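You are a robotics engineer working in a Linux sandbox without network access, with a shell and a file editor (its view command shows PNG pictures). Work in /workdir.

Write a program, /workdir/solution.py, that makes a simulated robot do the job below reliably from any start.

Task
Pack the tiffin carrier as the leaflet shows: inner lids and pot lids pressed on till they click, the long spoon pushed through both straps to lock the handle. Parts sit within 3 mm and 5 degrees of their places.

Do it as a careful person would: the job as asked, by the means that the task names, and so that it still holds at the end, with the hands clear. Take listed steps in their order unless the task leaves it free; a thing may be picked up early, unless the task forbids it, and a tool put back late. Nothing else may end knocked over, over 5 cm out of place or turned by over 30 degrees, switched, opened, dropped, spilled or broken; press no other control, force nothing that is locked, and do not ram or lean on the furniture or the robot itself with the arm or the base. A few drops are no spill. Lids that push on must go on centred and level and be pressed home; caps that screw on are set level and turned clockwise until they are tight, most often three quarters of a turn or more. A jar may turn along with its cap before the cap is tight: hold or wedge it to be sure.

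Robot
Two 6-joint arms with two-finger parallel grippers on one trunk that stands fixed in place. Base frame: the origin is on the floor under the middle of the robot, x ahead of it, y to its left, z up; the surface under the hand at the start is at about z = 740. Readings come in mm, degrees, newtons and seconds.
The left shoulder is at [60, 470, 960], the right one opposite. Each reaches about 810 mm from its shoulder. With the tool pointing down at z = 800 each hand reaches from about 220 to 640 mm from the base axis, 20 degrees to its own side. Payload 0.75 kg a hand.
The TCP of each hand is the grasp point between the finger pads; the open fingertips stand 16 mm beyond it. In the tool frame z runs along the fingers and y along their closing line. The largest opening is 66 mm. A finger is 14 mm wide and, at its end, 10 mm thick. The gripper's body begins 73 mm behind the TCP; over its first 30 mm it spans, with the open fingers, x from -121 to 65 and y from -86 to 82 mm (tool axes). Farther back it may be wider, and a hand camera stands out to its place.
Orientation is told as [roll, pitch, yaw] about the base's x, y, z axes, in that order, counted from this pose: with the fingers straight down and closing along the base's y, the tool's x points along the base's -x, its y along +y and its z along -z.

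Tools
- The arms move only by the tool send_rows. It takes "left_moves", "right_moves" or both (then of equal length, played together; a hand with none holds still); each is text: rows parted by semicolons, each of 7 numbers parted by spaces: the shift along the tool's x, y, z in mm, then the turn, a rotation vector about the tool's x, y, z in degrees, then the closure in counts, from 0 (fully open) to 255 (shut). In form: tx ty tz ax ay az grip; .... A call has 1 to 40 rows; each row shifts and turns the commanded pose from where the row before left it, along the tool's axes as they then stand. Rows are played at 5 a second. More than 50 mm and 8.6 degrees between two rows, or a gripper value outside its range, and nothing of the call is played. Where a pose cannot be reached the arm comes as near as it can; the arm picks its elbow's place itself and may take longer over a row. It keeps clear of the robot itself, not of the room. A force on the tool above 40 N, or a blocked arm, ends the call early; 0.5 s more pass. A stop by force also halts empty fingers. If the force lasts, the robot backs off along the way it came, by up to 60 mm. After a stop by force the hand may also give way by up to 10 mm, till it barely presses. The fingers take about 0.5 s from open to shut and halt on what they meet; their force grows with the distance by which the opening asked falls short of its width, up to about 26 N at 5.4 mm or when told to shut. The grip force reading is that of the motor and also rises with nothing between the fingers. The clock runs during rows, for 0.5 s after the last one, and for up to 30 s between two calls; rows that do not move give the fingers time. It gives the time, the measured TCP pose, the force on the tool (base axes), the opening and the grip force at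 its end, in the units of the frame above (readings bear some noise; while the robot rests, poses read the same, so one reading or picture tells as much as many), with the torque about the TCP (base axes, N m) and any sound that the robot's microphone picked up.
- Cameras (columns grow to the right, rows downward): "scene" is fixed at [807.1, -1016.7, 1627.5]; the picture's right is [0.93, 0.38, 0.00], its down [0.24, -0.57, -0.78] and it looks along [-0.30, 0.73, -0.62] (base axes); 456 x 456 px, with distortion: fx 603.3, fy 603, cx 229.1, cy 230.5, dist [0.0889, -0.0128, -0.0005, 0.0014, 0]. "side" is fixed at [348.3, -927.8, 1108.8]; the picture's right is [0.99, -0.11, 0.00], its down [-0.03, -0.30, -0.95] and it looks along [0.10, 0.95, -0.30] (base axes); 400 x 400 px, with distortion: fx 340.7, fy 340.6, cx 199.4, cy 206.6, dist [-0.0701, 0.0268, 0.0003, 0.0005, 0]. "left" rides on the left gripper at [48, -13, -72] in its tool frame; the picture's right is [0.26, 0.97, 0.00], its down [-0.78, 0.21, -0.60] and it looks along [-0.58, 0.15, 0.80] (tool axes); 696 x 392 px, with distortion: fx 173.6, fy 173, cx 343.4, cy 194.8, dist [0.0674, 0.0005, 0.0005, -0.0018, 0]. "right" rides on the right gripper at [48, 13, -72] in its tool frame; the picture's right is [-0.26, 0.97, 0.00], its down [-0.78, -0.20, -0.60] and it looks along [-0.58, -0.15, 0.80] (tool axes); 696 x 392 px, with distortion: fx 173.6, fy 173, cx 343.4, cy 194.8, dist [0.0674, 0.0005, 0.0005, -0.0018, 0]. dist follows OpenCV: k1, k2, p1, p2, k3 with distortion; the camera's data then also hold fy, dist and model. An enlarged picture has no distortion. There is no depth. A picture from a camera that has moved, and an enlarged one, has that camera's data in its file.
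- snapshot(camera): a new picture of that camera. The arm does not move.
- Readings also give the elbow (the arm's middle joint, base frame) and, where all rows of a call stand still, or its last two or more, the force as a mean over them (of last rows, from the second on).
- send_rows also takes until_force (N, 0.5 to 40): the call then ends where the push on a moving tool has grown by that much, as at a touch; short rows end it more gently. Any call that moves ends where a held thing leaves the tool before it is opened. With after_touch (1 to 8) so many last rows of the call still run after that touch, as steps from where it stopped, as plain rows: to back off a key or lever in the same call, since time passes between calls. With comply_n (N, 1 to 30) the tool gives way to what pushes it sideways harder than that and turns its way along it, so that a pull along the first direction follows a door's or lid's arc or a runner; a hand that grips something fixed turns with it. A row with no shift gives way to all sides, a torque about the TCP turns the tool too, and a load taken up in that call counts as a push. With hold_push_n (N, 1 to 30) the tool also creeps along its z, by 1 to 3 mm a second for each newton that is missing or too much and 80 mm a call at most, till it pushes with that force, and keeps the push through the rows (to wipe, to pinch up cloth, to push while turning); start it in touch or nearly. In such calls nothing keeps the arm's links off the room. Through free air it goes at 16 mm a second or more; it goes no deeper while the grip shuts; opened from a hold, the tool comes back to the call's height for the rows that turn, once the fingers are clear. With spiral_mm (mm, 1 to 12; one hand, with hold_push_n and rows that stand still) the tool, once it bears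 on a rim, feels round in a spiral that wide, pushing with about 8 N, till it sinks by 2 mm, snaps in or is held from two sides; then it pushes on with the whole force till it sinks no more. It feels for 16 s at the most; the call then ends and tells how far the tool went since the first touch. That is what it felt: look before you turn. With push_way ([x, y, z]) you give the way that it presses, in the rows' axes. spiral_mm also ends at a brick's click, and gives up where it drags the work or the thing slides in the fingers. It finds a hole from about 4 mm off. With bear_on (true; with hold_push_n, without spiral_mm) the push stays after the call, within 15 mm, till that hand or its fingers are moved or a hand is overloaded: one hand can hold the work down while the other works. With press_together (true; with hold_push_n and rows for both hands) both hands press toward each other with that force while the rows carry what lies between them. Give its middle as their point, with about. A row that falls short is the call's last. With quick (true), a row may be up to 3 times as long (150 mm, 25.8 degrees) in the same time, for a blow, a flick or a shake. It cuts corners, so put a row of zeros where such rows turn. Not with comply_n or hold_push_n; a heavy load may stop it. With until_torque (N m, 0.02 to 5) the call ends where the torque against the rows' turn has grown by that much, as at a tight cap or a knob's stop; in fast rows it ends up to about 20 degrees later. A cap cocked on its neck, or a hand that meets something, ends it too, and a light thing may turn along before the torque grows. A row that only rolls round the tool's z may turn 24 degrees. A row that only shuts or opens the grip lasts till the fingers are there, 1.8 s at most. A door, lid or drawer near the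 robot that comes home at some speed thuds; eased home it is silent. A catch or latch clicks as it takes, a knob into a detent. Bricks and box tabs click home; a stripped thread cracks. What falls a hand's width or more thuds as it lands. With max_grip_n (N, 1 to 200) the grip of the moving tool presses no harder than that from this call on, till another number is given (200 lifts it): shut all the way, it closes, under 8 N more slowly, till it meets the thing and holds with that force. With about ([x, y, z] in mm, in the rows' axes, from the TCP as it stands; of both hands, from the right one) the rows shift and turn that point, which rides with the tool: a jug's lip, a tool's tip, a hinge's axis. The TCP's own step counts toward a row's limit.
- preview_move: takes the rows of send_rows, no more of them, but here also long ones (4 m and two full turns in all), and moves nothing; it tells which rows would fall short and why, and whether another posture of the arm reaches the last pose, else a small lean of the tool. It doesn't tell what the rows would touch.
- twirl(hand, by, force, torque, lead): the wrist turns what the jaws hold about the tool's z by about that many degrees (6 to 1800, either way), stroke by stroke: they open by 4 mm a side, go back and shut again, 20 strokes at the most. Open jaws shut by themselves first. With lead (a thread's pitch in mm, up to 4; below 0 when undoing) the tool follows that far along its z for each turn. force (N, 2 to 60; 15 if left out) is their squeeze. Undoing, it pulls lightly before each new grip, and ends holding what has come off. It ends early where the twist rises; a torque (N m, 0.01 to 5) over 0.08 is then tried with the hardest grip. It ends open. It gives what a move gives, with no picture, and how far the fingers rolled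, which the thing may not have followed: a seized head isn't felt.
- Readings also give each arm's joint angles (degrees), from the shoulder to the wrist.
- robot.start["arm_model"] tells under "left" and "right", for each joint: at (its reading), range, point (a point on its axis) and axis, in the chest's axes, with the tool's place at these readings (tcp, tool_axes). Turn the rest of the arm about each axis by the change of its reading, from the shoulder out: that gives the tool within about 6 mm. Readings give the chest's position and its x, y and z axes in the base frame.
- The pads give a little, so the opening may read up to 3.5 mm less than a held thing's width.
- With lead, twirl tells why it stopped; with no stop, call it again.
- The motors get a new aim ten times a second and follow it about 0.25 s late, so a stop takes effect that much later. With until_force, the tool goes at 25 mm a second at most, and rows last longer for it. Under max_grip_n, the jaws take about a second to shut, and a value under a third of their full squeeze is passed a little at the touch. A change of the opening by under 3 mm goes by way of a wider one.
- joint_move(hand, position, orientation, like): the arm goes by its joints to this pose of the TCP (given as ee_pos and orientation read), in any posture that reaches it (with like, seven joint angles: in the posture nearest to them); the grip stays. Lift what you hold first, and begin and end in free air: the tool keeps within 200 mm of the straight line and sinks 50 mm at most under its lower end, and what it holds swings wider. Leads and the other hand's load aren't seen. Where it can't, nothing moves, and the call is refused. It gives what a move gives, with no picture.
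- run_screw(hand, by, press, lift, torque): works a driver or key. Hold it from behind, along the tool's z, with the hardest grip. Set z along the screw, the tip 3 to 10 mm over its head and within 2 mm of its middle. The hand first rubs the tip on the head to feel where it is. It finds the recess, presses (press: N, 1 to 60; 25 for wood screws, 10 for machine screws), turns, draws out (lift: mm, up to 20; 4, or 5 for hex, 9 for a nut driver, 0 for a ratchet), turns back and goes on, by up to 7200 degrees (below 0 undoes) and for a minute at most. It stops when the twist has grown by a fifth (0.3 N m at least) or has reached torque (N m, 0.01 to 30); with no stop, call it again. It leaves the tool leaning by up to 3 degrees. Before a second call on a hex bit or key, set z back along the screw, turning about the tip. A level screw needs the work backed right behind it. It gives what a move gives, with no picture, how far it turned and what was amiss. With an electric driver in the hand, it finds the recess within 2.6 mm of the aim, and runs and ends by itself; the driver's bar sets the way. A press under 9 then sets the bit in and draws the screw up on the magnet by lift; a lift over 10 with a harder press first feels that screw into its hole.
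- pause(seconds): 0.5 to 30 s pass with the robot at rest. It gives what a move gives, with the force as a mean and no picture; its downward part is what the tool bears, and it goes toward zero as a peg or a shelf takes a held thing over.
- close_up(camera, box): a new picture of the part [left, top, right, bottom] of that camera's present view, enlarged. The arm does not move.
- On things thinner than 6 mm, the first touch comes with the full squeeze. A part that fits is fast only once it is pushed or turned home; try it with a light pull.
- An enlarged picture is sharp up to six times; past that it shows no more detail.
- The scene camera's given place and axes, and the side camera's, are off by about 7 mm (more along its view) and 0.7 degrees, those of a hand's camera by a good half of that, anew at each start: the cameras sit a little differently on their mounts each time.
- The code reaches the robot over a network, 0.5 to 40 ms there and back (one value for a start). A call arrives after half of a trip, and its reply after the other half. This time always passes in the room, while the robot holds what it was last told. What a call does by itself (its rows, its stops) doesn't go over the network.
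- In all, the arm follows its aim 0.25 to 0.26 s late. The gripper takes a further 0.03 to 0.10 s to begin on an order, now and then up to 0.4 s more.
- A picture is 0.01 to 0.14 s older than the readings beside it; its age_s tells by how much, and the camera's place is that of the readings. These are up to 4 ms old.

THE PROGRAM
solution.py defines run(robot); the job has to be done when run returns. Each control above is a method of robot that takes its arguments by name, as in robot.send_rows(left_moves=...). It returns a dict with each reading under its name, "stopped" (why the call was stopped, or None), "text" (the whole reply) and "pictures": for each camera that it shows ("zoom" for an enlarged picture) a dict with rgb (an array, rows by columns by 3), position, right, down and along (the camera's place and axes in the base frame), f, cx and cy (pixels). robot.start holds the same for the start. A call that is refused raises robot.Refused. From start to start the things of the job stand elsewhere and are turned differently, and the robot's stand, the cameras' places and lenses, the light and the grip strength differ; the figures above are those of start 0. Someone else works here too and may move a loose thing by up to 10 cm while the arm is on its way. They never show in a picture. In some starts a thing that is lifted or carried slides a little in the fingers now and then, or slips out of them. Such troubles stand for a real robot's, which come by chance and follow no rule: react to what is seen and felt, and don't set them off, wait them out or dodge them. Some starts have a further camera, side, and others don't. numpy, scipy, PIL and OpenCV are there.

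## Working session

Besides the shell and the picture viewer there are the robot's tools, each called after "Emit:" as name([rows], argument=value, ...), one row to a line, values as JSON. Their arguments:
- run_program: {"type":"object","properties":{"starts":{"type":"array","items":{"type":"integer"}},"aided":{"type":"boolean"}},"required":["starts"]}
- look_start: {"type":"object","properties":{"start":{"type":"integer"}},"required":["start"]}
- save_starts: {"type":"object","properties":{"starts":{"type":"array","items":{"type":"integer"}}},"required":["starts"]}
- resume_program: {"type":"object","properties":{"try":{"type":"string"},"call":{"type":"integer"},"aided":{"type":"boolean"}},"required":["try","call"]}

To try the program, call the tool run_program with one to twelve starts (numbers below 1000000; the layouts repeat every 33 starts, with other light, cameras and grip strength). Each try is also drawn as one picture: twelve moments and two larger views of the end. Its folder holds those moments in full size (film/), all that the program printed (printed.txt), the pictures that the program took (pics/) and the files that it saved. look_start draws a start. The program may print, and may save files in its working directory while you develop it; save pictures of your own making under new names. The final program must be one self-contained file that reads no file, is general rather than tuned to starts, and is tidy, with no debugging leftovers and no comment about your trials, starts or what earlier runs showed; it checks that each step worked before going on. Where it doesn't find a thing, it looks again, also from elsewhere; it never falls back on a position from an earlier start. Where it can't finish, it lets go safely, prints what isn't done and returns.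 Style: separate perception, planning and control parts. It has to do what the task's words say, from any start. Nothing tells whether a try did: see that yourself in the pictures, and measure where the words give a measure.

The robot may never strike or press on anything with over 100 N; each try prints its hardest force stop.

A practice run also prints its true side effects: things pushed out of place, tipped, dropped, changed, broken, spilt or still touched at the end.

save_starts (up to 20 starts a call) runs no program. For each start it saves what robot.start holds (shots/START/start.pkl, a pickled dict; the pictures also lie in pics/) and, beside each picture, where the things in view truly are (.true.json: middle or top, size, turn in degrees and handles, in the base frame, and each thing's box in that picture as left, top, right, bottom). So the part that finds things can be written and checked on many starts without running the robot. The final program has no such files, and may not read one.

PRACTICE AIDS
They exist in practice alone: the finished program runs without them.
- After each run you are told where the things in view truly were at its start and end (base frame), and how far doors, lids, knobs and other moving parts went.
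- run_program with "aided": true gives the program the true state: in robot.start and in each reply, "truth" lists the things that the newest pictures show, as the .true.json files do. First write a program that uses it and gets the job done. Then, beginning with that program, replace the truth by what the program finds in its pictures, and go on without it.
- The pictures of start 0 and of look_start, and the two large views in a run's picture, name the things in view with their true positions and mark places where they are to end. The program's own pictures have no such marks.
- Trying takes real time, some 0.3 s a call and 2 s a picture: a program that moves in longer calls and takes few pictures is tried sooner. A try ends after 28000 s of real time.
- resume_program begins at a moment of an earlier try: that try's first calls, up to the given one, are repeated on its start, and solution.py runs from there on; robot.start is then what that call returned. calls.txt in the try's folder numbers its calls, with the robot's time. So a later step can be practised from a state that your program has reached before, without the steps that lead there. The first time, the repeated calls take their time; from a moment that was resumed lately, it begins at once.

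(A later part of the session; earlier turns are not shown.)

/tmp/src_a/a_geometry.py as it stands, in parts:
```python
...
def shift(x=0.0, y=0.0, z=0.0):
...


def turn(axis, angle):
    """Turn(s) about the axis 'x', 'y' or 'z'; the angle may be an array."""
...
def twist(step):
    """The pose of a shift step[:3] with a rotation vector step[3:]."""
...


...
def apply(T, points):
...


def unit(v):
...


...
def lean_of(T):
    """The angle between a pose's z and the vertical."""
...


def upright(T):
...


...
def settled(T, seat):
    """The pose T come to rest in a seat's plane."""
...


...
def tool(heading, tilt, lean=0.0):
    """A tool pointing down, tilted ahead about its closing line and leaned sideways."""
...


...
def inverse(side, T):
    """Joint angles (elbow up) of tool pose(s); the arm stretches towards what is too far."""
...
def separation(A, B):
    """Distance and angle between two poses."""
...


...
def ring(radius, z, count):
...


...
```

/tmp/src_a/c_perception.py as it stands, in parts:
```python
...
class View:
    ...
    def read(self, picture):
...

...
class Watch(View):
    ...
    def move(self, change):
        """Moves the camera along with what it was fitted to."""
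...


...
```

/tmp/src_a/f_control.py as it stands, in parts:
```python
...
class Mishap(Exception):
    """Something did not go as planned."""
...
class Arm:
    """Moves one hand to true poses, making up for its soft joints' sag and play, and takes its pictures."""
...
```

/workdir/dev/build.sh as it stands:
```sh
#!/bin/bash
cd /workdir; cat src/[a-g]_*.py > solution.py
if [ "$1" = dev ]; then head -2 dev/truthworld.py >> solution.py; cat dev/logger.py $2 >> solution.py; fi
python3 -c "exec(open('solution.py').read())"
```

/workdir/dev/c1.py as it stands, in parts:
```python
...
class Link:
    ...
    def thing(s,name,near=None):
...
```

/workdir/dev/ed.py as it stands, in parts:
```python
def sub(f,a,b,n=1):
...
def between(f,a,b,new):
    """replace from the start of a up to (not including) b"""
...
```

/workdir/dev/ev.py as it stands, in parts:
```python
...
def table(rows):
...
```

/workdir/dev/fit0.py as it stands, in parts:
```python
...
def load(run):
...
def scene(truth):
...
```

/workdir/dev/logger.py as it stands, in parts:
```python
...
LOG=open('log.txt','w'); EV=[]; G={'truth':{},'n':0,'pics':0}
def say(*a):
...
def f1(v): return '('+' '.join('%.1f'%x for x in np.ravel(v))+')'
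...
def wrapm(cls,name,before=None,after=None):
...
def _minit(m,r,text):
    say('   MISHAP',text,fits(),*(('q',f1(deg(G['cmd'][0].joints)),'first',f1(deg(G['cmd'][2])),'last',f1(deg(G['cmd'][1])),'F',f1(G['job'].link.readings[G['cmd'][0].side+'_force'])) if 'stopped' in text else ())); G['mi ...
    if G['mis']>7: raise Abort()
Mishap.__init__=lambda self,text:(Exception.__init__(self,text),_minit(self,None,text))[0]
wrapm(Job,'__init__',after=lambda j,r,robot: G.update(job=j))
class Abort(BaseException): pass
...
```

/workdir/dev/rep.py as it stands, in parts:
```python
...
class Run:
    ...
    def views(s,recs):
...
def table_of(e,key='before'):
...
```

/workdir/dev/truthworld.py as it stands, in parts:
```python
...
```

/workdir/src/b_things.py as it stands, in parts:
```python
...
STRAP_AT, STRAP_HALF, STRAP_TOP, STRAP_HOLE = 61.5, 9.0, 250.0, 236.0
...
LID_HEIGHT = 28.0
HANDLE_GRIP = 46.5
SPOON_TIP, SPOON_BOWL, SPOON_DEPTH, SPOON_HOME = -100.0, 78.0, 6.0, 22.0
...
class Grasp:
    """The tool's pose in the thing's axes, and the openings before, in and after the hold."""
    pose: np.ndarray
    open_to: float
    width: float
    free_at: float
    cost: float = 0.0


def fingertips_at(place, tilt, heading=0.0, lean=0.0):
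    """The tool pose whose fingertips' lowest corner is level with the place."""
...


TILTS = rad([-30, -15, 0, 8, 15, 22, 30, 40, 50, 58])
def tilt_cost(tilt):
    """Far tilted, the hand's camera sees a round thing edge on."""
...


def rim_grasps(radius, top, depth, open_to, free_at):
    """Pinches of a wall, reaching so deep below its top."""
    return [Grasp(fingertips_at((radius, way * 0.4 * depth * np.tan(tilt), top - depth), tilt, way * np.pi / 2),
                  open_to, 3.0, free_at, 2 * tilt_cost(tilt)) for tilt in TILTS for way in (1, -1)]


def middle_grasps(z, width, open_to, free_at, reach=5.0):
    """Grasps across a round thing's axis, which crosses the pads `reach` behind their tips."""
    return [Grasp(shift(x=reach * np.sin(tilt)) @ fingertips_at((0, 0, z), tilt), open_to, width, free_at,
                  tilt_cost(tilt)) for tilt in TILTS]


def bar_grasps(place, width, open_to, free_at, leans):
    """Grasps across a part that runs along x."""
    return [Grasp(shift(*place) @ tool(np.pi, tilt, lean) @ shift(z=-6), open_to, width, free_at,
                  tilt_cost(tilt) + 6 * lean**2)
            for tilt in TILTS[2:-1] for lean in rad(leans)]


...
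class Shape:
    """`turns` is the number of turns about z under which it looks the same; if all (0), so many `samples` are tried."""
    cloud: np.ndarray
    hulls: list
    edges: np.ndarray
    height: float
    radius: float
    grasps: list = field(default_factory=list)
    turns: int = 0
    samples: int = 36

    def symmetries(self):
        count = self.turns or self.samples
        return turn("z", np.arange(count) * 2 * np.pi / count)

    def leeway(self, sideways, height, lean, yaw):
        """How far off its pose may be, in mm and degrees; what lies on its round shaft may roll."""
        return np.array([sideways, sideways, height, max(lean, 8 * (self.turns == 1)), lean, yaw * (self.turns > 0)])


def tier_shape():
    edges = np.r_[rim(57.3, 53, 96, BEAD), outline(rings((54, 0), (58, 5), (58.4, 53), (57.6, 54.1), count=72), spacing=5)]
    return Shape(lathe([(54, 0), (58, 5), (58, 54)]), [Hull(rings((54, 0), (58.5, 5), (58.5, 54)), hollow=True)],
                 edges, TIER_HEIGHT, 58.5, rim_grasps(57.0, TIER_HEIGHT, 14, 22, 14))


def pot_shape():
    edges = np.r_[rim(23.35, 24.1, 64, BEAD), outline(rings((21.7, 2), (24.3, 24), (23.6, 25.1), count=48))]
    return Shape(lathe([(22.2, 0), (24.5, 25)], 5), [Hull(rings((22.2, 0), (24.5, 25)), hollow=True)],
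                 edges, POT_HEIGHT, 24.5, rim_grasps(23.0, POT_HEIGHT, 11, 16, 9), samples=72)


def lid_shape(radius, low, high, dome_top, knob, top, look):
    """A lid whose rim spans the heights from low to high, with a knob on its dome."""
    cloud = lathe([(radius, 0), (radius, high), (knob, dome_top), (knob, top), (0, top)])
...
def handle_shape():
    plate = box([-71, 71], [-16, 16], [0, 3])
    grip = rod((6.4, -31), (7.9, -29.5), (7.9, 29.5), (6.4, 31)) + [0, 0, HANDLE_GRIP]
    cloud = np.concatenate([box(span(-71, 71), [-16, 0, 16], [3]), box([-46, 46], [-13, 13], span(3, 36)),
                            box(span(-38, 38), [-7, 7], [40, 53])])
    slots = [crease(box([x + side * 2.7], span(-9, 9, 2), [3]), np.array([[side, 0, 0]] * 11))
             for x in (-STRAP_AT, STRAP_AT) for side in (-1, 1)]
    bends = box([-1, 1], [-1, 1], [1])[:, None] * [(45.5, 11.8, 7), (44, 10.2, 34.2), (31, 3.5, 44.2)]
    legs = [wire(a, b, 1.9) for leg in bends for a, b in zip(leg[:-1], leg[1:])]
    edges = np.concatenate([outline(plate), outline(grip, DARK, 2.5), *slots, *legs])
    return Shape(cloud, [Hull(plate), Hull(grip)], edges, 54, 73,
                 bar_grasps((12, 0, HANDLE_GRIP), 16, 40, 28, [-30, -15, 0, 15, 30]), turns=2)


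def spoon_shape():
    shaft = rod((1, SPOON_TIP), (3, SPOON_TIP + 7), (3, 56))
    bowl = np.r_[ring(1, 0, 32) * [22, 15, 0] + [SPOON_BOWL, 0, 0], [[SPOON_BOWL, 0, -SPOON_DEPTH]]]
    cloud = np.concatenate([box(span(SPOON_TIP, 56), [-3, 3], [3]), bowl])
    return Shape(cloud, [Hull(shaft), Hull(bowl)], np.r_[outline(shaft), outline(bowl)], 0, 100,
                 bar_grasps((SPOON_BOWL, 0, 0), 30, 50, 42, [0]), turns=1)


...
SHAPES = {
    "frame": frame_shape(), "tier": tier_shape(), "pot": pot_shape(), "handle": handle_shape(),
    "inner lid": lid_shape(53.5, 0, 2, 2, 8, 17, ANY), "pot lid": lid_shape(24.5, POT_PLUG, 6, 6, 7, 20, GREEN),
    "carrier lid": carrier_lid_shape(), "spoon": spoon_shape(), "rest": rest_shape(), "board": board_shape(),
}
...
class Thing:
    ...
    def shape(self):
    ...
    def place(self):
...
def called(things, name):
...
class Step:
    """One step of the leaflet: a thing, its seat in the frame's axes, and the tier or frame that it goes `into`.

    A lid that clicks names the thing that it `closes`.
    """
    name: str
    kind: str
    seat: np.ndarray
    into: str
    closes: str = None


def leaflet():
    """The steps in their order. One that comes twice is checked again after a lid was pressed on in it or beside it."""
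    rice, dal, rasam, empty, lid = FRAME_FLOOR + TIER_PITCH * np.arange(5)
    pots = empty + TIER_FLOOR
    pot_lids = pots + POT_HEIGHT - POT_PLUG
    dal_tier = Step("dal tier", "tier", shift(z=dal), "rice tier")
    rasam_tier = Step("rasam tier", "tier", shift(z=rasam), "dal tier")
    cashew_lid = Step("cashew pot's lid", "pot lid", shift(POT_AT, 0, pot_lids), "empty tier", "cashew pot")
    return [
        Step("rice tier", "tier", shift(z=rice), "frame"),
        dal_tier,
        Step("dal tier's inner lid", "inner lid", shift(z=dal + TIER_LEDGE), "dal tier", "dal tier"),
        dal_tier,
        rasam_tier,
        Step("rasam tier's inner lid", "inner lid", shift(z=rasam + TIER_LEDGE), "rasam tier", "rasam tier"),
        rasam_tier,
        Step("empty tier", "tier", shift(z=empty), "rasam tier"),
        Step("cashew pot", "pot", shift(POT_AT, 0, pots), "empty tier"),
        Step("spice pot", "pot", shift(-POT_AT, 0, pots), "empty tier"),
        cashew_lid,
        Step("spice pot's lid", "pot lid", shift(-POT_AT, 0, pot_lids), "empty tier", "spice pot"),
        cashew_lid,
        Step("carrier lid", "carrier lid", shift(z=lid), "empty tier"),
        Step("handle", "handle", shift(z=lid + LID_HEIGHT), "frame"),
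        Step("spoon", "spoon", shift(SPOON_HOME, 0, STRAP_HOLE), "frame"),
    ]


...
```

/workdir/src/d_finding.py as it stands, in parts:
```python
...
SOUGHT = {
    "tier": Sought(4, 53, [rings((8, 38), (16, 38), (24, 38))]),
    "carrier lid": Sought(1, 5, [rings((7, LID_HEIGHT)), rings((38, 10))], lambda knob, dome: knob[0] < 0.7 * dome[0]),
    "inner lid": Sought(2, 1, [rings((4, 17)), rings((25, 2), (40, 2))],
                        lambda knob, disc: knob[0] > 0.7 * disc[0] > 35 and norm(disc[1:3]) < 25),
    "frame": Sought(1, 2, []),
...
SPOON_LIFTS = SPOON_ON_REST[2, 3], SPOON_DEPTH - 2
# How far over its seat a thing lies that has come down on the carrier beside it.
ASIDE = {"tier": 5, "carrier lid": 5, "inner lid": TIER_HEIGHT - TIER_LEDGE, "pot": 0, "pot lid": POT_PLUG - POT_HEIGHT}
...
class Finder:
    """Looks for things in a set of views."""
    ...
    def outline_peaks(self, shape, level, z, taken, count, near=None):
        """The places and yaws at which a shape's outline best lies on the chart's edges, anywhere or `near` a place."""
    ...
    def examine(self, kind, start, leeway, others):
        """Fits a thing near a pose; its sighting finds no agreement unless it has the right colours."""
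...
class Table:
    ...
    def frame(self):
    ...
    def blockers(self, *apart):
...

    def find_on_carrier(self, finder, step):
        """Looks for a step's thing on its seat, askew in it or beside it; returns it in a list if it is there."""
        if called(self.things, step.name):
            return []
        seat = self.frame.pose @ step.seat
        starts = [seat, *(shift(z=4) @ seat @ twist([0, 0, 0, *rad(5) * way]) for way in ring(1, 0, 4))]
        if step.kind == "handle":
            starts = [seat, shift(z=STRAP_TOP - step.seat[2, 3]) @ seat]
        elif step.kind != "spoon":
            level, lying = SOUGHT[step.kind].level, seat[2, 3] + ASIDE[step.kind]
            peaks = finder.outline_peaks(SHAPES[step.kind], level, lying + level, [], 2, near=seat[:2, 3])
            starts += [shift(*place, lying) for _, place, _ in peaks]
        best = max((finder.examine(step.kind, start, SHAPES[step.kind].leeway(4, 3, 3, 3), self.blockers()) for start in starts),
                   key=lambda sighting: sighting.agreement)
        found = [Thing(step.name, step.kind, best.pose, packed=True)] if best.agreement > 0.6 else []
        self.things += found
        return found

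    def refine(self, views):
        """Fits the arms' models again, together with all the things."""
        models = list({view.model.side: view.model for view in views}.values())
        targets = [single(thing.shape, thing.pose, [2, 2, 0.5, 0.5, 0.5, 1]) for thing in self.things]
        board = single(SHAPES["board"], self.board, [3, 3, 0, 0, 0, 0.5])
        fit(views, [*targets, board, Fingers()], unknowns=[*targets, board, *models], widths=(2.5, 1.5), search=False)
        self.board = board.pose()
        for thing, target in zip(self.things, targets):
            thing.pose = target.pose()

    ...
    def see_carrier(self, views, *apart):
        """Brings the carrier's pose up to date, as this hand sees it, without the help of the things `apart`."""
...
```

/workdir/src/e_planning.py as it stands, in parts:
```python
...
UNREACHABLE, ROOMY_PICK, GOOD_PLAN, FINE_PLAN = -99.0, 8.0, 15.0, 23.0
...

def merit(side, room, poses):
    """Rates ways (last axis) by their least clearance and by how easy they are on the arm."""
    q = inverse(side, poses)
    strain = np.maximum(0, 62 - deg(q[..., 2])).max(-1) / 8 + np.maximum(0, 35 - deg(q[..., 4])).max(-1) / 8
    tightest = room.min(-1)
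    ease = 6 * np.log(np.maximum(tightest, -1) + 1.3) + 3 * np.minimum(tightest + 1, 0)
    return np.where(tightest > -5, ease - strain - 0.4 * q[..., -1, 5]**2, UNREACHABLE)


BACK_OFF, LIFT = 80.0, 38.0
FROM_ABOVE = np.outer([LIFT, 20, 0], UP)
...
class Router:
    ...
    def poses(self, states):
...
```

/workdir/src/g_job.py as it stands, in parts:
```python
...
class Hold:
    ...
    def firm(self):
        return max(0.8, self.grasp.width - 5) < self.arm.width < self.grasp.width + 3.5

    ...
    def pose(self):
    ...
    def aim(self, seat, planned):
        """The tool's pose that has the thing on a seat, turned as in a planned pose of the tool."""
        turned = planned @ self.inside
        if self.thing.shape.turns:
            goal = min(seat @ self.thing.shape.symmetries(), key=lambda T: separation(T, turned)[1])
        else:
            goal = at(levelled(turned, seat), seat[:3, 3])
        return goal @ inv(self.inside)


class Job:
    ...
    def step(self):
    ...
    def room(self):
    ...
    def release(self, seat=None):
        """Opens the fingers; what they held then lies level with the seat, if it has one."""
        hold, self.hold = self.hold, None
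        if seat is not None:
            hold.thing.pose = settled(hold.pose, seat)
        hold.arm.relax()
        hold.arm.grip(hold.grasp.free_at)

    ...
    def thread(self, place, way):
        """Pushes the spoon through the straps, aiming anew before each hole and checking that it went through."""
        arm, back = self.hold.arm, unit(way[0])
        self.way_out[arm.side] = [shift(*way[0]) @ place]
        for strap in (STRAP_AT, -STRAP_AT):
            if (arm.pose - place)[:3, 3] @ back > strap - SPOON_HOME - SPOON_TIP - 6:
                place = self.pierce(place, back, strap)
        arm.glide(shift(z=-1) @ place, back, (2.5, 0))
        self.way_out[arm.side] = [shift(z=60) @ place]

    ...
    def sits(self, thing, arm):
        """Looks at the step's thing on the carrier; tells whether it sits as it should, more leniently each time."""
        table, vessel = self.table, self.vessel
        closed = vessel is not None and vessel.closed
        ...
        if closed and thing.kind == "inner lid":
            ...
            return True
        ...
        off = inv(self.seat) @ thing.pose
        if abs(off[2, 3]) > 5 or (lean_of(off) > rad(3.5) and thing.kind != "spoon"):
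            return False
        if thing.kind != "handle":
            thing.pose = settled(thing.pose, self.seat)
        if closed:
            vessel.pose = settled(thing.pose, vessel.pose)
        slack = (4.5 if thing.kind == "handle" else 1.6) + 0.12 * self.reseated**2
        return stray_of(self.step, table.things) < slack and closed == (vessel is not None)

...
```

View /tmp/m.png

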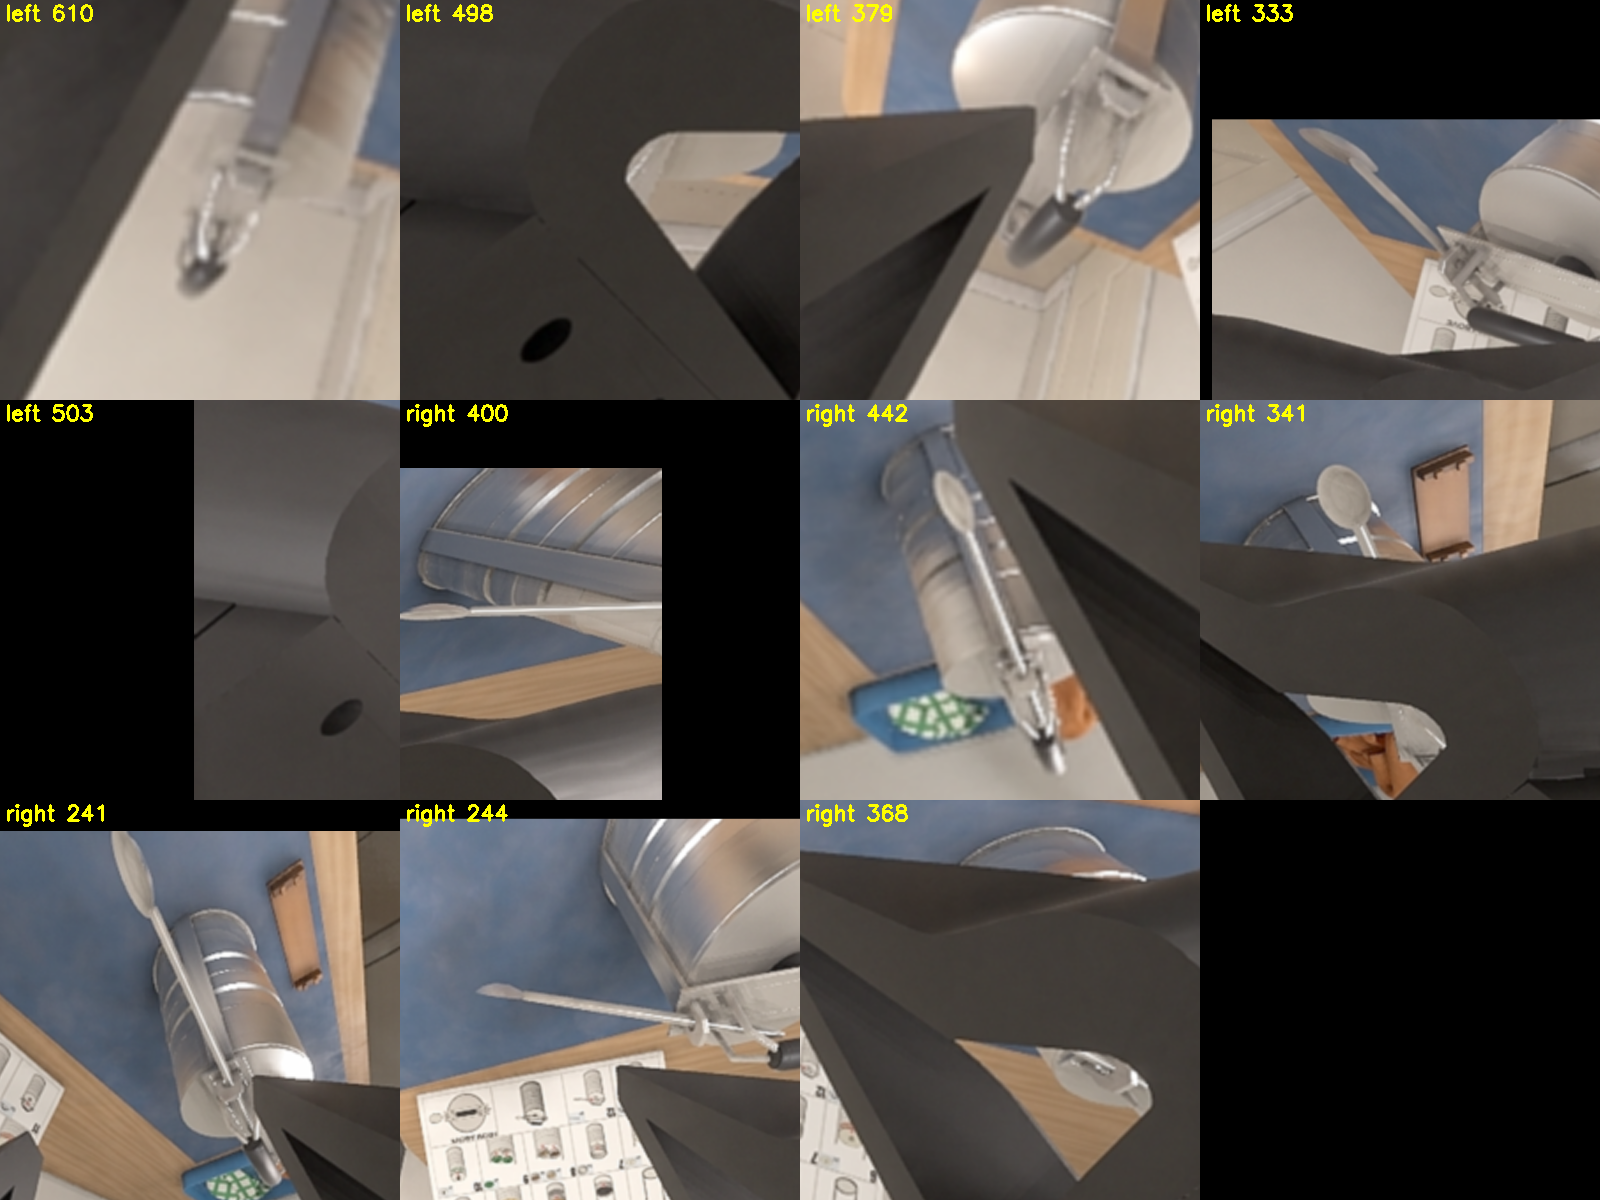

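```bash
cd /workdir; python3 - <<'E'
import json,glob,re
out=[]
for d in sorted(glob.glob('shots/*'),key=lambda s:int(re.findall(r'\d+',s)[0])):
    for f in glob.glob(d+'/pics/*scene.true.json')+glob.glob(d+'/*scene.true.json'):
        j=json.load(open(f)); j=j if isinstance(j,list) else j.get('things',j)
        s=[t for t in j if t['name']=='long spoon']
        if s: out.append('%s:%s'%(d[6:],s[0].get('tilt'))); last=s[0]
print(' '.join(out)); print(last)
E
for f in runs/02[3-9]_start*/log.txt runs/030_start*/log.txt; do echo -n "${f:5:12} "; awk '/== pick spoon/{p=1} p&&/inspect/{match($0,/TRUE\([^)]*\) tilt [0-9]+/); printf "%s | ", substr($0,RSTART+4,RLENGTH-4)} END{print ""}' $f; done | grep tilt
```

```text
0:11 1:11 2:11 3:11 4:11 5:11 6:11 7:11 8:11 9:11 10:11 11:11 12:11 13:11 14:11 15:11 16:11 17:11 18:11 19:11 20:11 21:11 22:11 23:11 24:11 25:11 26:11 27:11 28:11 29:11 30:11 31:11 32:11
{'name': 'long spoon', 'centre': [312.0, 78.0, 768.0], 'size': [200.0, 30.0, 8.0], 'yaw': -90.0, 'tilt': 11, 'foot_top_z': [761.0, 775.0], 'box': [153, 240, 174, 288]}
023_start0/l (3.6 131.1 -232.0) tilt 176 | (6.8 130.4 -232.0) tilt 176 | 
023_start18/ (2.0 0.1 -3.0) tilt 11 | 
023_start3/l (-1.0 1.4 -3.0) tilt 11 | 
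025_start0/l (-1.0 1.2 -3.0) tilt 11 | (-1.0 1.2 -3.0) tilt 11 | 
025_start10/ (-1.0 0.9 -3.0) tilt 11 | 
025_start16/ (3.0 0.4 -3.0) tilt 11 | 
025_start4/l (1.0 0.2 -3.0) tilt 0 | 
026_start11/ (-3.0 0.8 -3.0) tilt 11 | 
026_start12/ (-3.0 1.4 -3.0) tilt 2 | (-3.0 1.4 -3.0) tilt 2 | (1.0 0.5 -3.0) tilt 11 | 
026_start19/ (-2.0 0.5 -3.0) tilt 11 | 
026_start2/l (-1.0 1.2 -3.0) tilt 5 | 
026_start22/ (-2.1 2.1 -3.0) tilt 11 | 
026_start23/ (-0.9 0.0 -3.0) tilt 11 | 
026_start27/ (-1.0 0.6 -3.0) tilt 10 | (-1.0 0.6 -3.0) tilt 10 | (1.0 0.6 -3.0) tilt 11 | (1.0 0.5 -3.0) tilt 11 | 
026_start31/ (-1.6 0.3 -3.0) tilt 11 | 
026_start7/l (-1.0 1.2 -3.0) tilt 11 | 
026_start9/l (-1.0 0.9 -3.0) tilt 11 | (-1.0 0.9 -3.0) tilt 11 | (2.0 -0.9 -3.0) tilt 11 | (2.0 -1.0 -3.0) tilt 11 | 
028_start11/ (-4.0 1.2 -3.0) tilt 11 | (-4.0 1.1 -3.0) tilt 11 | (-1.0 1.2 -3.0) tilt 11 | 
028_start13/ (-2.0 0.0 -3.0) tilt 11 | 
028_start14/ (-0.0 -1.0 -3.0) tilt 11 | 
028_start15/ (-1.0 2.0 -3.0) tilt 1 | 
028_start17/ (-0.0 0.2 -3.0) tilt 11 | 
028_start20/ (-1.0 0.3 -3.0) tilt 11 | (-1.0 0.3 -3.0) tilt 11 | (3.0 1.5 -3.0) tilt 11 | (3.0 1.4 -3.0) tilt 11 | (2.0 -0.4 -3.0) tilt 11 | 
028_start21/ (-2.0 1.2 -3.0) tilt 11 | (-2.0 1.1 -3.0) tilt 11 | (2.0 1.3 -3.0) tilt 11 | 
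028_start30/ (-0.0 1.5 -3.0) tilt 11 | 
028_start6/l (-1.0 -0.1 -3.0) tilt 11 | 
028_start8/l (-1.0 0.2 -3.0) tilt 11 | 
030_start34/ (2.1 0.1 -3.0) tilt 11 | 
030_start36/ (0.0 0.9 -3.0) tilt 11 | 
030_start48/ (-2.0 0.2 -3.0) tilt 11 | (-2.0 0.3 -3.0) tilt 11 | (-2.0 -0.7 -3.0) tilt 11 | 
030_start51/ (-3.0 2.0 -3.0) tilt 11 | (-3.0 1.9 -3.0) tilt 11 | (-1.0 -0.1 -3.0) tilt 11 | 
030_start52/ (0.9 2.0 -3.0) tilt 11 | (1.0 0.9 -3.0) tilt 11 | 
030_start56/ (-1.0 -1.3 -3.0) tilt 2 | 
030_start58/ (-3.0 0.2 -3.0) tilt 11 | 
030_start59/ (-1.0 0.1 -3.0) tilt 11 | (-1.0 0.0 -3.0) tilt 11 | 
030_start61/ (-1.0 0.8 -3.0) tilt 11 | 
030_start62/ (-2.0 0.2 -3.0) tilt 11 | 
030_start65/ (-2.0 -0.3 -3.0) tilt 1 | (-2.0 -0.4 -3.0) tilt 1 | 
```

```bash
cd /workdir; cp -r src src_030; export OMP_NUM_THREADS=1; python3 - <<'E'
exec(open('/workdir/dev/ed.py').read())
# grasp widths
sub('b','''    """The tool's pose in the thing's axes, and the openings before, in and after the hold."""
    pose: np.ndarray
    open_to: float
    width: float
    free_at: float
    cost: float = 0.0
''','''    """The tool's pose in the thing's axes, and the openings before, in (from and to) and after the hold."""
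    pose: np.ndarray
    open_to: float
    widths: tuple
    free_at: float
    cost: float = 0.0
''')
sub('b','open_to, 3.0, free_at, 2 * tilt_cost(tilt))','open_to, (0.8, 6.5), free_at, 2 * tilt_cost(tilt))')
sub('b','''fingertips_at((0, 0, z), tilt), open_to, width, free_at,
                  tilt_cost(tilt)) for tilt in TILTS]''','''fingertips_at((0, 0, z), tilt), open_to, (width - 5, width + 3.5),
                  free_at, tilt_cost(tilt)) for tilt in TILTS]''')
sub('b','def bar_grasps(place, width, open_to','def bar_grasps(place, widths, open_to')
sub('b','@ shift(z=-6), open_to, width, free_at,','@ shift(z=-6), open_to, widths, free_at,')
sub('b','bar_grasps((12, 0, HANDLE_GRIP), 16, 40,','bar_grasps((12, 0, HANDLE_GRIP), (11, 19.5), 40,')
sub('b','bar_grasps((SPOON_BOWL, 0, 0), 30, 50, 42, [0]), turns=1)','bar_grasps((SPOON_BOWL, 0, 0), (1.5, 33.5), 50, 42, [0]), turns=1, rolls=True)')
sub('g','return max(0.8, self.grasp.width - 5) < self.arm.width < self.grasp.width + 3.5','return self.grasp.widths[0] < self.arm.width < self.grasp.widths[1]')
between('b','    """`turns` is the number of turns','def tier_shape','''    """`turns` is the number of turns about z under which it looks the same; if all (0), so many `samples` are tried.

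    What `rolls` on a round shaft along x serves as well on its side or its back.
    """
    cloud: np.ndarray
    hulls: list
    edges: np.ndarray
    height: float
    radius: float
    grasps: list = field(default_factory=list)
    turns: int = 0
    samples: int = 36
    rolls: bool = False

    def symmetries(self):
        axis, count = ("x", 4) if self.rolls else ("z", self.turns or self.samples)
        return turn(axis, np.arange(count) * 2 * np.pi / count)

    def turned_like(self, seat, T):
        """A seat, turned by the symmetry that brings it nearest to a pose."""
        return min(seat @ self.symmetries(), key=lambda turned: separation(turned, T)[1])

    def lean(self, T):
        """The angle by which a pose turns its main axis."""
        k = 0 if self.rolls else 2
        return np.arccos(np.clip(T[k, k], -1, 1))

    def leeway(self, sideways, height, lean, yaw):
        """How far off its pose may be, in mm and degrees."""
        return np.array([sideways, sideways, height, max(lean, 8 * self.rolls), lean, yaw * (self.turns > 0)])


''')
# steps
sub('b','''    A lid that clicks names the thing that it `closes`.
    """
    name: str
    kind: str
    seat: np.ndarray
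    into: str
    closes: str = None
''','''    A lid that clicks names the thing that it `closes`. What strays by more than the `slack` is set in again.
    """
    name: str
    kind: str
    seat: np.ndarray
    into: str
    closes: str = None
    slack: float = 1.6
''')
sub('b','"""The steps in their order. One that comes twice is checked again after a lid was pressed on in it or beside it."""','"""The steps in their order. One that comes twice is checked again: after a lid was pressed on, or from a better place."""')
sub('b','''"empty tier", "cashew pot")
''','''"empty tier", "cashew pot", 1.2)
    spoon = Step("spoon", "spoon", shift(SPOON_HOME, 0, STRAP_HOLE), "frame", slack=1.2)
''')
sub('b','"empty tier", "spice pot"),','"empty tier", "spice pot", 1.2),')
sub('b','''shift(z=lid + LID_HEIGHT), "frame"),
        Step("spoon", "spoon", shift(SPOON_HOME, 0, STRAP_HOLE), "frame"),
''','''shift(z=lid + LID_HEIGHT), "frame", slack=4.5),
        spoon,
        spoon,
''')
sub('g','''            goal = min(seat @ self.thing.shape.symmetries(), key=lambda T: separation(T, turned)[1])
''','''            goal = self.thing.shape.turned_like(seat, turned)
''')
sub('g','hold.thing.pose = settled(hold.pose, seat)','hold.thing.pose = settled(hold.pose, hold.thing.shape.turned_like(seat, hold.pose))')
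sub('g','''        if abs(off[2, 3]) > 5 or (lean_of(off) > rad(3.5) and thing.kind != "spoon"):
            return False
        if thing.kind != "handle":
            thing.pose = settled(thing.pose, self.seat)
''','''        if abs(off[2, 3]) > 5 or thing.shape.lean(off) > rad(6 if thing.kind == "spoon" else 3.5):
            return False
        if thing.kind != "handle":
            thing.pose = settled(thing.pose, thing.shape.turned_like(self.seat, thing.pose))
''')
sub('g','''        slack = (4.5 if thing.kind == "handle" else 1.6) + 0.12 * self.reseated**2
''','''        slack = self.step.slack + 0.08 * self.reseated**2
''')
sub('g','''        """Pushes the spoon through the straps, aiming anew before each hole and checking that it went through."""
        arm, back = self.hold.arm, unit(way[0])
        self.way_out[arm.side] = [shift(*way[0]) @ place]
''','''        """Pushes the spoon through the straps, aiming anew before each hole. One that hangs in the near hole is raised first."""
        arm, back = self.hold.arm, unit(way[0])
        hole, bowl = apply(self.table.frame.pose, [STRAP_AT, 0, STRAP_HOLE]), apply(self.hold.pose, [SPOON_BOWL, 0, 0])
        if self.hold.thing.shape.lean(inv(self.seat) @ self.hold.pose) > rad(6):
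            arm.move(shift(*back * (norm(bowl - hole) + STRAP_AT - SPOON_HOME - SPOON_BOWL)) @ place, speed=4)
        self.way_out[arm.side] = [shift(*way[0]) @ place]
''')
sub('e','''    """Rates ways (last axis) by their least clearance and by how easy they are on the arm."""''','''    """Rates ways (last axis) by their least clearance and by how easy they are on the arm; the fingers must point downwards."""''')
sub('e','return np.where(tightest > -5, ease','return np.where((tightest > -5) & (poses[..., -1, 2, 2] < -0.4), ease')
between('d','    def find_on_carrier','    def refine','''    def find_on_carrier(self, finder, step):
        """Looks for a step's thing on its seat, askew in it or beside it; returns it in a list if it is there."""
        if called(self.things, step.name):
            return []
        seat, leeway = self.frame.pose @ step.seat, SHAPES[step.kind].leeway(4, 3, 3, 3)
        if step.kind == "handle":
            starts = [seat, shift(z=STRAP_TOP - step.seat[2, 3]) @ seat]
        elif step.kind == "spoon":
            starts, leeway[0] = self.frame.pose @ SPOON_IN_HOLE, 8
        else:
            level, lying = SOUGHT[step.kind].level, seat[2, 3] + ASIDE[step.kind]
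            peaks = finder.outline_peaks(SHAPES[step.kind], level, lying + level, [], 2, near=seat[:2, 3])
            starts = [seat, *(shift(z=4) @ seat @ twist([0, 0, 0, *rad(5) * way]) for way in ring(1, 0, 4)),
                      *(shift(*place, lying) for _, place, _ in peaks)]
        best = max((finder.examine(step.kind, start, leeway, self.blockers()) for start in starts),
                   key=lambda sighting: sighting.agreement)
        found = [Thing(step.name, step.kind, best.pose, packed=True)] if best.agreement > 0.6 else []
        self.things += found
        return found

''')
sub('d','''# How far over its seat''','''# In the frame's axes: the spoon left in the near hole, lying level or hanging from it, and rolled any way.
SPOON_IN_HOLE = np.array([shift(STRAP_AT, 0, STRAP_HOLE) @ turn("y", rad(droop)) @ shift(x=out) @ turn("x", rad(roll))
                          for droop, out in [(0, -40), (0, -20), *itertools.product((18, 33), range(-10, 91, 25))]
                          for roll in (0, 55, -55)])
# How far over its seat''')
E
grep -n "\.width\b" src/*.py dev/logger.py | grep grasp; cat > /tmp/h2.py <<'E'
exec(open('/workdir/dev/rep.py').read())
for s,nn in eval(sys.argv[1]):
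    r=Run(s)
    for n,e in r.stock:
        if nn is not None and n not in nn: continue
        t=table_of(e); views=r.views(e['views']); t.things=[x for x in t.things if x.packed and x.kind!='spoon']
        if not t.things: continue
        t.see_carrier(views); f=Finder(views,t.board); t0=time.time(); lee=SHAPES['spoon'].leeway(4,3,3,3); lee[0]=8
        ss=[f.examine('spoon',T,lee,t.blockers()) for T in t.frame.pose@SPOON_IN_HOLE]
        o=np.argsort([-x.agreement for x in ss])[:5]
        print(s,n,e['step'],'%.0fs'%(time.time()-t0))
        for k in o[:int(sys.argv[2])]: print('    ',k,'%.2f'%ss[k].agreement,ss[k].pose[:3,3],Rotation.from_matrix((inv(t.frame.pose)@ss[k].pose)[:3,:3]).as_euler('xyz',degrees=True))
E
python3 /tmp/h2.py "[('030_start57',[998,1066,1100,1134])]" 5
```

```text
src/g_job.py:34:        return self.grasp.widths[0] < self.arm.width < self.grasp.widths[1]
dev/logger.py:85:    say('   grasp: seen-survey',f1(thing.place-G['was'][:3,3]),'tool err',f1(e[:3]),'width',arm.width,fits()); G['in0']=h.inside
030_start57 998 spoon 13s
     29 0.78 [414.9 -87.4 957.9] [-60.7  33.9   1.1]
     32 0.77 [415.  -89.8 956.3] [-52.3  34.1   1.9]
     31 0.68 [415.  -88.  957.4] [65.8 34.   1.2]
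     25 0.67 [416.4 -55.1 979.5] [85.3 33.9 -0.5]
     26 0.66 [415.5 -55.4 979.4] [-69.6  34.4   1.6]
030_start57 1066 spoon 15s
     29 0.78 [415.1 -90.6 954.7] [-50.9  34.5   1.8]
     32 0.78 [415.1 -90.6 954.6] [-51.   34.5   1.7]
     30 0.77 [415.1 -91.1 954.3] [-44.4  34.2   1.1]
     31 0.67 [415.2 -87.5 956.7] [66.9 34.1  1. ]
     28 0.65 [415.4 -77.9 963.1] [66.5 33.9  1.4]
030_start57 1100 spoon 18s
     32 0.77 [414.9 -90.3 956. ] [-52.3  34.3   1.7]
     29 0.74 [415.1 -85.1 959.5] [-60.3  33.8   0.5]
     31 0.67 [414.8 -91.2 955.4] [68.  34.1  0.9]
     30 0.65 [414.8 -90.6 955.8] [-6.  34.   0.8]
     28 0.63 [415.  -82.  961.6] [64.7 33.9  0.8]
030_start57 1134 spoon 16s
     32 0.75 [415.1 -90.  955.6] [-52.2  34.3   1.7]
     25 0.68 [416.7 -55.3 978.7] [84.3 33.9 -0.9]
     30 0.66 [415.1 -90.3 955.4] [-2.6 34.1  0.8]
     26 0.64 [416.2 -54.6 979.2] [-70.5  34.3   0.4]
     31 0.64 [414.9 -98.8 949.6] [65.3 34.3  1.1]
```

```bash
cd /workdir; export OMP_NUM_THREADS=1; (python3 /tmp/h2.py "[('030_start36',None),('030_start34',None),('030_start59',None),('030_start51',None)]" 1 > /tmp/o1.txt 2>&1 &) ; python3 /tmp/t4.py "[('030_start57',998),('030_start57',1066)]"; python3 /tmp/h2.py "[('028_start30',None),('028_start11',None),('030_start56',None)]" 1; sleep 20; cat /tmp/o1.txt
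```

```text
030_start57 998 spoon missing [] 19s
   spoon [416.1 -90.1 956.3] 59.88408933909353 True {('long spoon', (411.0, -90.0, 954.0))}
   plan right 29.779928580953207 False 65.21677716727534 0s
030_start57 1066 spoon missing [] 23s
   spoon [414.3 -90.6 954.9] 58.53429393791685 True {('long spoon', (411.0, -90.0, 954.0))}
   plan right 30.24855078397884 False 63.982675863246186 0s
028_start30 526 spice pot's lid 12s
     4 0.40 [473.9 -59.  990.9] [58.4 -0.3  2.5]
028_start11 227 rasam tier 7s
     6 0.36 [416.   13.4 989.1] [-2.3 18.3  1.5]
028_start11 425 cashew pot 9s
     7 0.35 [416.3  12.1 992.2] [71.4 15.8  2. ]
030_start56 534 spice pot 8s
     2 0.41 [417.7 -18.6 985.7] [-56.5  -7.2   0.7]
030_start36 883 handle 15s
     1 0.36 [420.5   8.9 990. ] [59.5 -2.4 -3.1]
030_start34 447 cashew pot 11s
     30 0.46 [474.9  20.4 960.9] [-0.1 32.   3.3]
030_start59 239 rasam tier 10s
     2 0.39 [420.8   0.6 976.3] [-66.   -2.    0.5]
030_start59 473 cashew pot 10s
     2 0.39 [421.2   1.3 984.5] [-67.6   1.2   0.6]
030_start51 399 spice pot 10s
     0 0.41 [423.9 -39.5 988.7] [ 9.2 -0.6  0.9]
```

```bash
cd /workdir; export OMP_NUM_THREADS=1; python3 - <<'E'
exec(open('/workdir/dev/ed.py').read())
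sub('b','''open_to, widths, free_at,
                  tilt_cost(tilt) + 6 * lean**2)
''','''open_to, widths, free_at, tilt_cost(tilt))
''')
between('e','def merit','BACK_OFF, LIFT','''def merit(side, room, poses):
    """Rates ways (last axis) by their least clearance and by how easy they are on the arm; the hand is best upright."""
    q, (_, lean, rise) = inverse(side, poses), np.moveaxis(poses[..., -1, 2, :3], -1, 0)
    strain = np.maximum(0, 62 - deg(q[..., 2])).max(-1) / 8 + np.maximum(0, 35 - deg(q[..., 4])).max(-1) / 8
    tightest = room.min(-1)
    ease = 6 * np.log(np.maximum(tightest, -1) + 1.3) + 3 * np.minimum(tightest + 1, 0)
    return np.where((tightest > -5) & (rise < -0.4), ease - strain - 0.4 * q[..., -1, 5]**2 - 3.2 * lean**2, UNREACHABLE)


''')
sub('dev/logger.py',"""    if G['mis']>7: raise Abort()
Mishap""","""    G['texts']=G.get('texts',[])[-2:]+[text]
    if G['mis']>12 or G['texts']==[text]*3: raise Abort()
Mishap""")
E
cat > dev/drops.py <<'E'

# ---------------- development: the fingers are opened on purpose, to try the recovery ----------------
DROPS={}
def _plan_drops(j,r,robot):
    rnd=np.random.default_rng(int(abs(sum(robot.start['left_ee_pos'])*10+sum(robot.start['right_ee_pos'])*1000))); names=list(dict.fromkeys(s.name for s in j.steps))
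    for n in [rnd.choice(names[:6]),*rnd.choice(names[6:12],2,replace=False)]: DROPS[str(n)]=('share',rnd.uniform(.03,.95))
    DROPS['spoon']=('mm',rnd.uniform(4,150)) if rnd.random()<.55 else ('share',rnd.uniform(.4,1.02))
    print('forced drops',DROPS,file=LOG)
wrapm(Job,'__init__',after=_plan_drops)
_real_send=Arm.send
def _send_drop(a,commands):
    j=G['job']; h=j.hold
    if h and h.arm is a and j.steps and j.step.name in DROPS and h.thing.kind==j.step.kind and G.get('carrying') is h:
        kind,v=DROPS[j.step.name]; seat=j.seat[:3,3]; D=v if kind=='mm' else max(10,v*norm(h.taken_from[:3,3]-seat))
        for i,c in enumerate(commands):
            p=(a.model.tool(c-a.sag)@h.inside)[:3,3]
            if norm(p-seat)<D:
                del DROPS[j.step.name]; _real_send(a,commands[:i+1][:-1] or commands[:1]); a.closure=int(np.interp(a.width+22,[0,66],[255,0])); _real_send(a,[commands[i]]*2)
                say('   FORCED DROP of',j.step.name,'at',f1(p),'from seat',f1(p-seat)); raise Mishap('dropped on purpose')
    return _real_send(a,commands)
Arm.send=_send_drop
wrapm(Job,'insert',before=lambda j,plan,again: G.update(carrying=j.hold))
E
sed -n '/def bar_grasps/,/^$/p' src/b_things.py; python3 /tmp/t4.py "[('030_start57',998)]"; cat dev/plan2.py | head -30
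```

```text
def bar_grasps(place, widths, open_to, free_at, leans):
    """Grasps across a part that runs along x."""
    return [Grasp(shift(*place) @ tool(np.pi, tilt, lean) @ shift(z=-6), open_to, widths, free_at, tilt_cost(tilt))
            for tilt in TILTS[2:-1] for lean in rad(leans)]

030_start57 998 spoon missing [] 14s
   spoon [416.1 -90.1 956.3] 59.88408933909353 True {('long spoon', (411.0, -90.0, 954.0))}
   plan right 28.102974733275122 False 65.21677716727534 0s
exec(open('/workdir/dev/pv.py').read())
def layout(n):
    tr={}
    for f in sorted(glob.glob('shots/%d/**/*.true.json'%n,recursive=True)):
        d=json.load(open(f)); d=d if isinstance(d,list) else d.get('things',d)
        for t in d: tr[(t['name'],tuple(t['centre']))]=t
    return true_things(list(tr.values()))
if __name__=='__main__':
  for n in eval(sys.argv[1]):
    things,B=layout(n); fr=called(things,'frame'); t0=time.time(); fr.packed=True
    if fr.pose[:3,0]@(SHOULDER['right']-fr.place)<0: fr.pose=fr.pose@turn('z',np.pi)
    out=[]; steps=leaflet()
    for i,st in enumerate(steps):
      for k in range(4):
        th=thing_for(st,things)
        if not th: out.append('?'); things.append(Thing(st.name,st.kind,fr.pose@st.seat,True)); break
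        t=clearing(things,B,steps[i:]) or transfer_for(st,th,things,B,[]); p=t.plan
        s='%s%.0f'%((p.side or '-')[0],p.rating)+('t%.0f'%deg(lean_of(p.pick@DOWN)) if p.side and lean_of(p.pick@DOWN)>.72 else '')
        if t.spot is not None: out.append('[%s%s>%d,%d]'%('' if t.thing is th else t.thing.name[:9]+' ',s,*t.spot[:2,3])); t.thing.pose=t.spot
        else: out.append(s); th.pose=fr.pose@st.seat; th.packed=True; break
    print(n,' '.join(out),'%.0fs'%(time.time()-t0),flush=True)
```

```bash
cd /workdir; export OMP_NUM_THREADS=1; sed -i 's/    out=\[\]; steps=leaflet()/    out=[]; steps=list({s.name:s for s in leaflet()}.values())/' dev/plan2.py; (timeout 500 python3 dev/plan2.py "[22,23,24]" > /tmp/o1.txt 2>&1 &); timeout 500 python3 dev/plan2.py "[25,29,32]"; sleep 15; cat /tmp/o1.txt; dev/build.sh dev dev/drops.py
```

```text
25 r29 l27 l23 l30 l26 r30 r21 r19 [r29>329,-118] l29 r26 l24 r27 r29 44s
29 r29 l29 l23 l31 l25 r30 r21 r19 [r28>329,-118] l29 r25 l24 r27 r29 45s
32 r20 l29 l22 l31 l27 l31 [r24>367,-68] l25 l24 [r24>367,-38] l24 [r24>348,-68] l25 l28 r26t41 r29 119s
22 r19 l28 l22 l30 l27 l31 [r27>358,-58] l27 [r23>358,-58] l24 [r28>358,-58] l28 [r25>358,-58] l25 l25 r24t41 r31 103s
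```

```bash
cd /workdir; cat /tmp/o1.txt; ls runs | tail -3; tail -5 solution.py; diff <(cat src/[a-g]_*.py) <(head -n $(cat src/[a-g]_*.py | wc -l) solution.py) && echo same; ps aux | grep python | head
```

```text
22 r19 l28 l22 l30 l27 l31 [r27>358,-58] l27 [r23>358,-58] l24 [r28>358,-58] l28 [r25>358,-58] l25 l25 r24t41 r31 103s
23 r19 l30 l23 l31 l22 r31 r26 r15 r21 r24 l29 r28 r24 142s
24 r29 l30 l22 l30 l25 r30 r21 r19 [r29>329,-118] l29 r25 r25 r27 r29 59s
030_start61
030_start62
030_start65
                del DROPS[j.step.name]; _real_send(a,commands[:i+1][:-1] or commands[:1]); a.closure=int(np.interp(a.width+22,[0,66],[255,0])); _real_send(a,[commands[i]]*2)
                say('   FORCED DROP of',j.step.name,'at',f1(p),'from seat',f1(p-seat)); raise Mishap('dropped on purpose')
    return _real_send(a,commands)
Arm.send=_send_drop
wrapm(Job,'insert',before=lambda j,plan,again: G.update(carrying=j.hold))
same
agent     3622  0.0  0.0   4320  2608 ?        S    01:00   0:00 grep python
```

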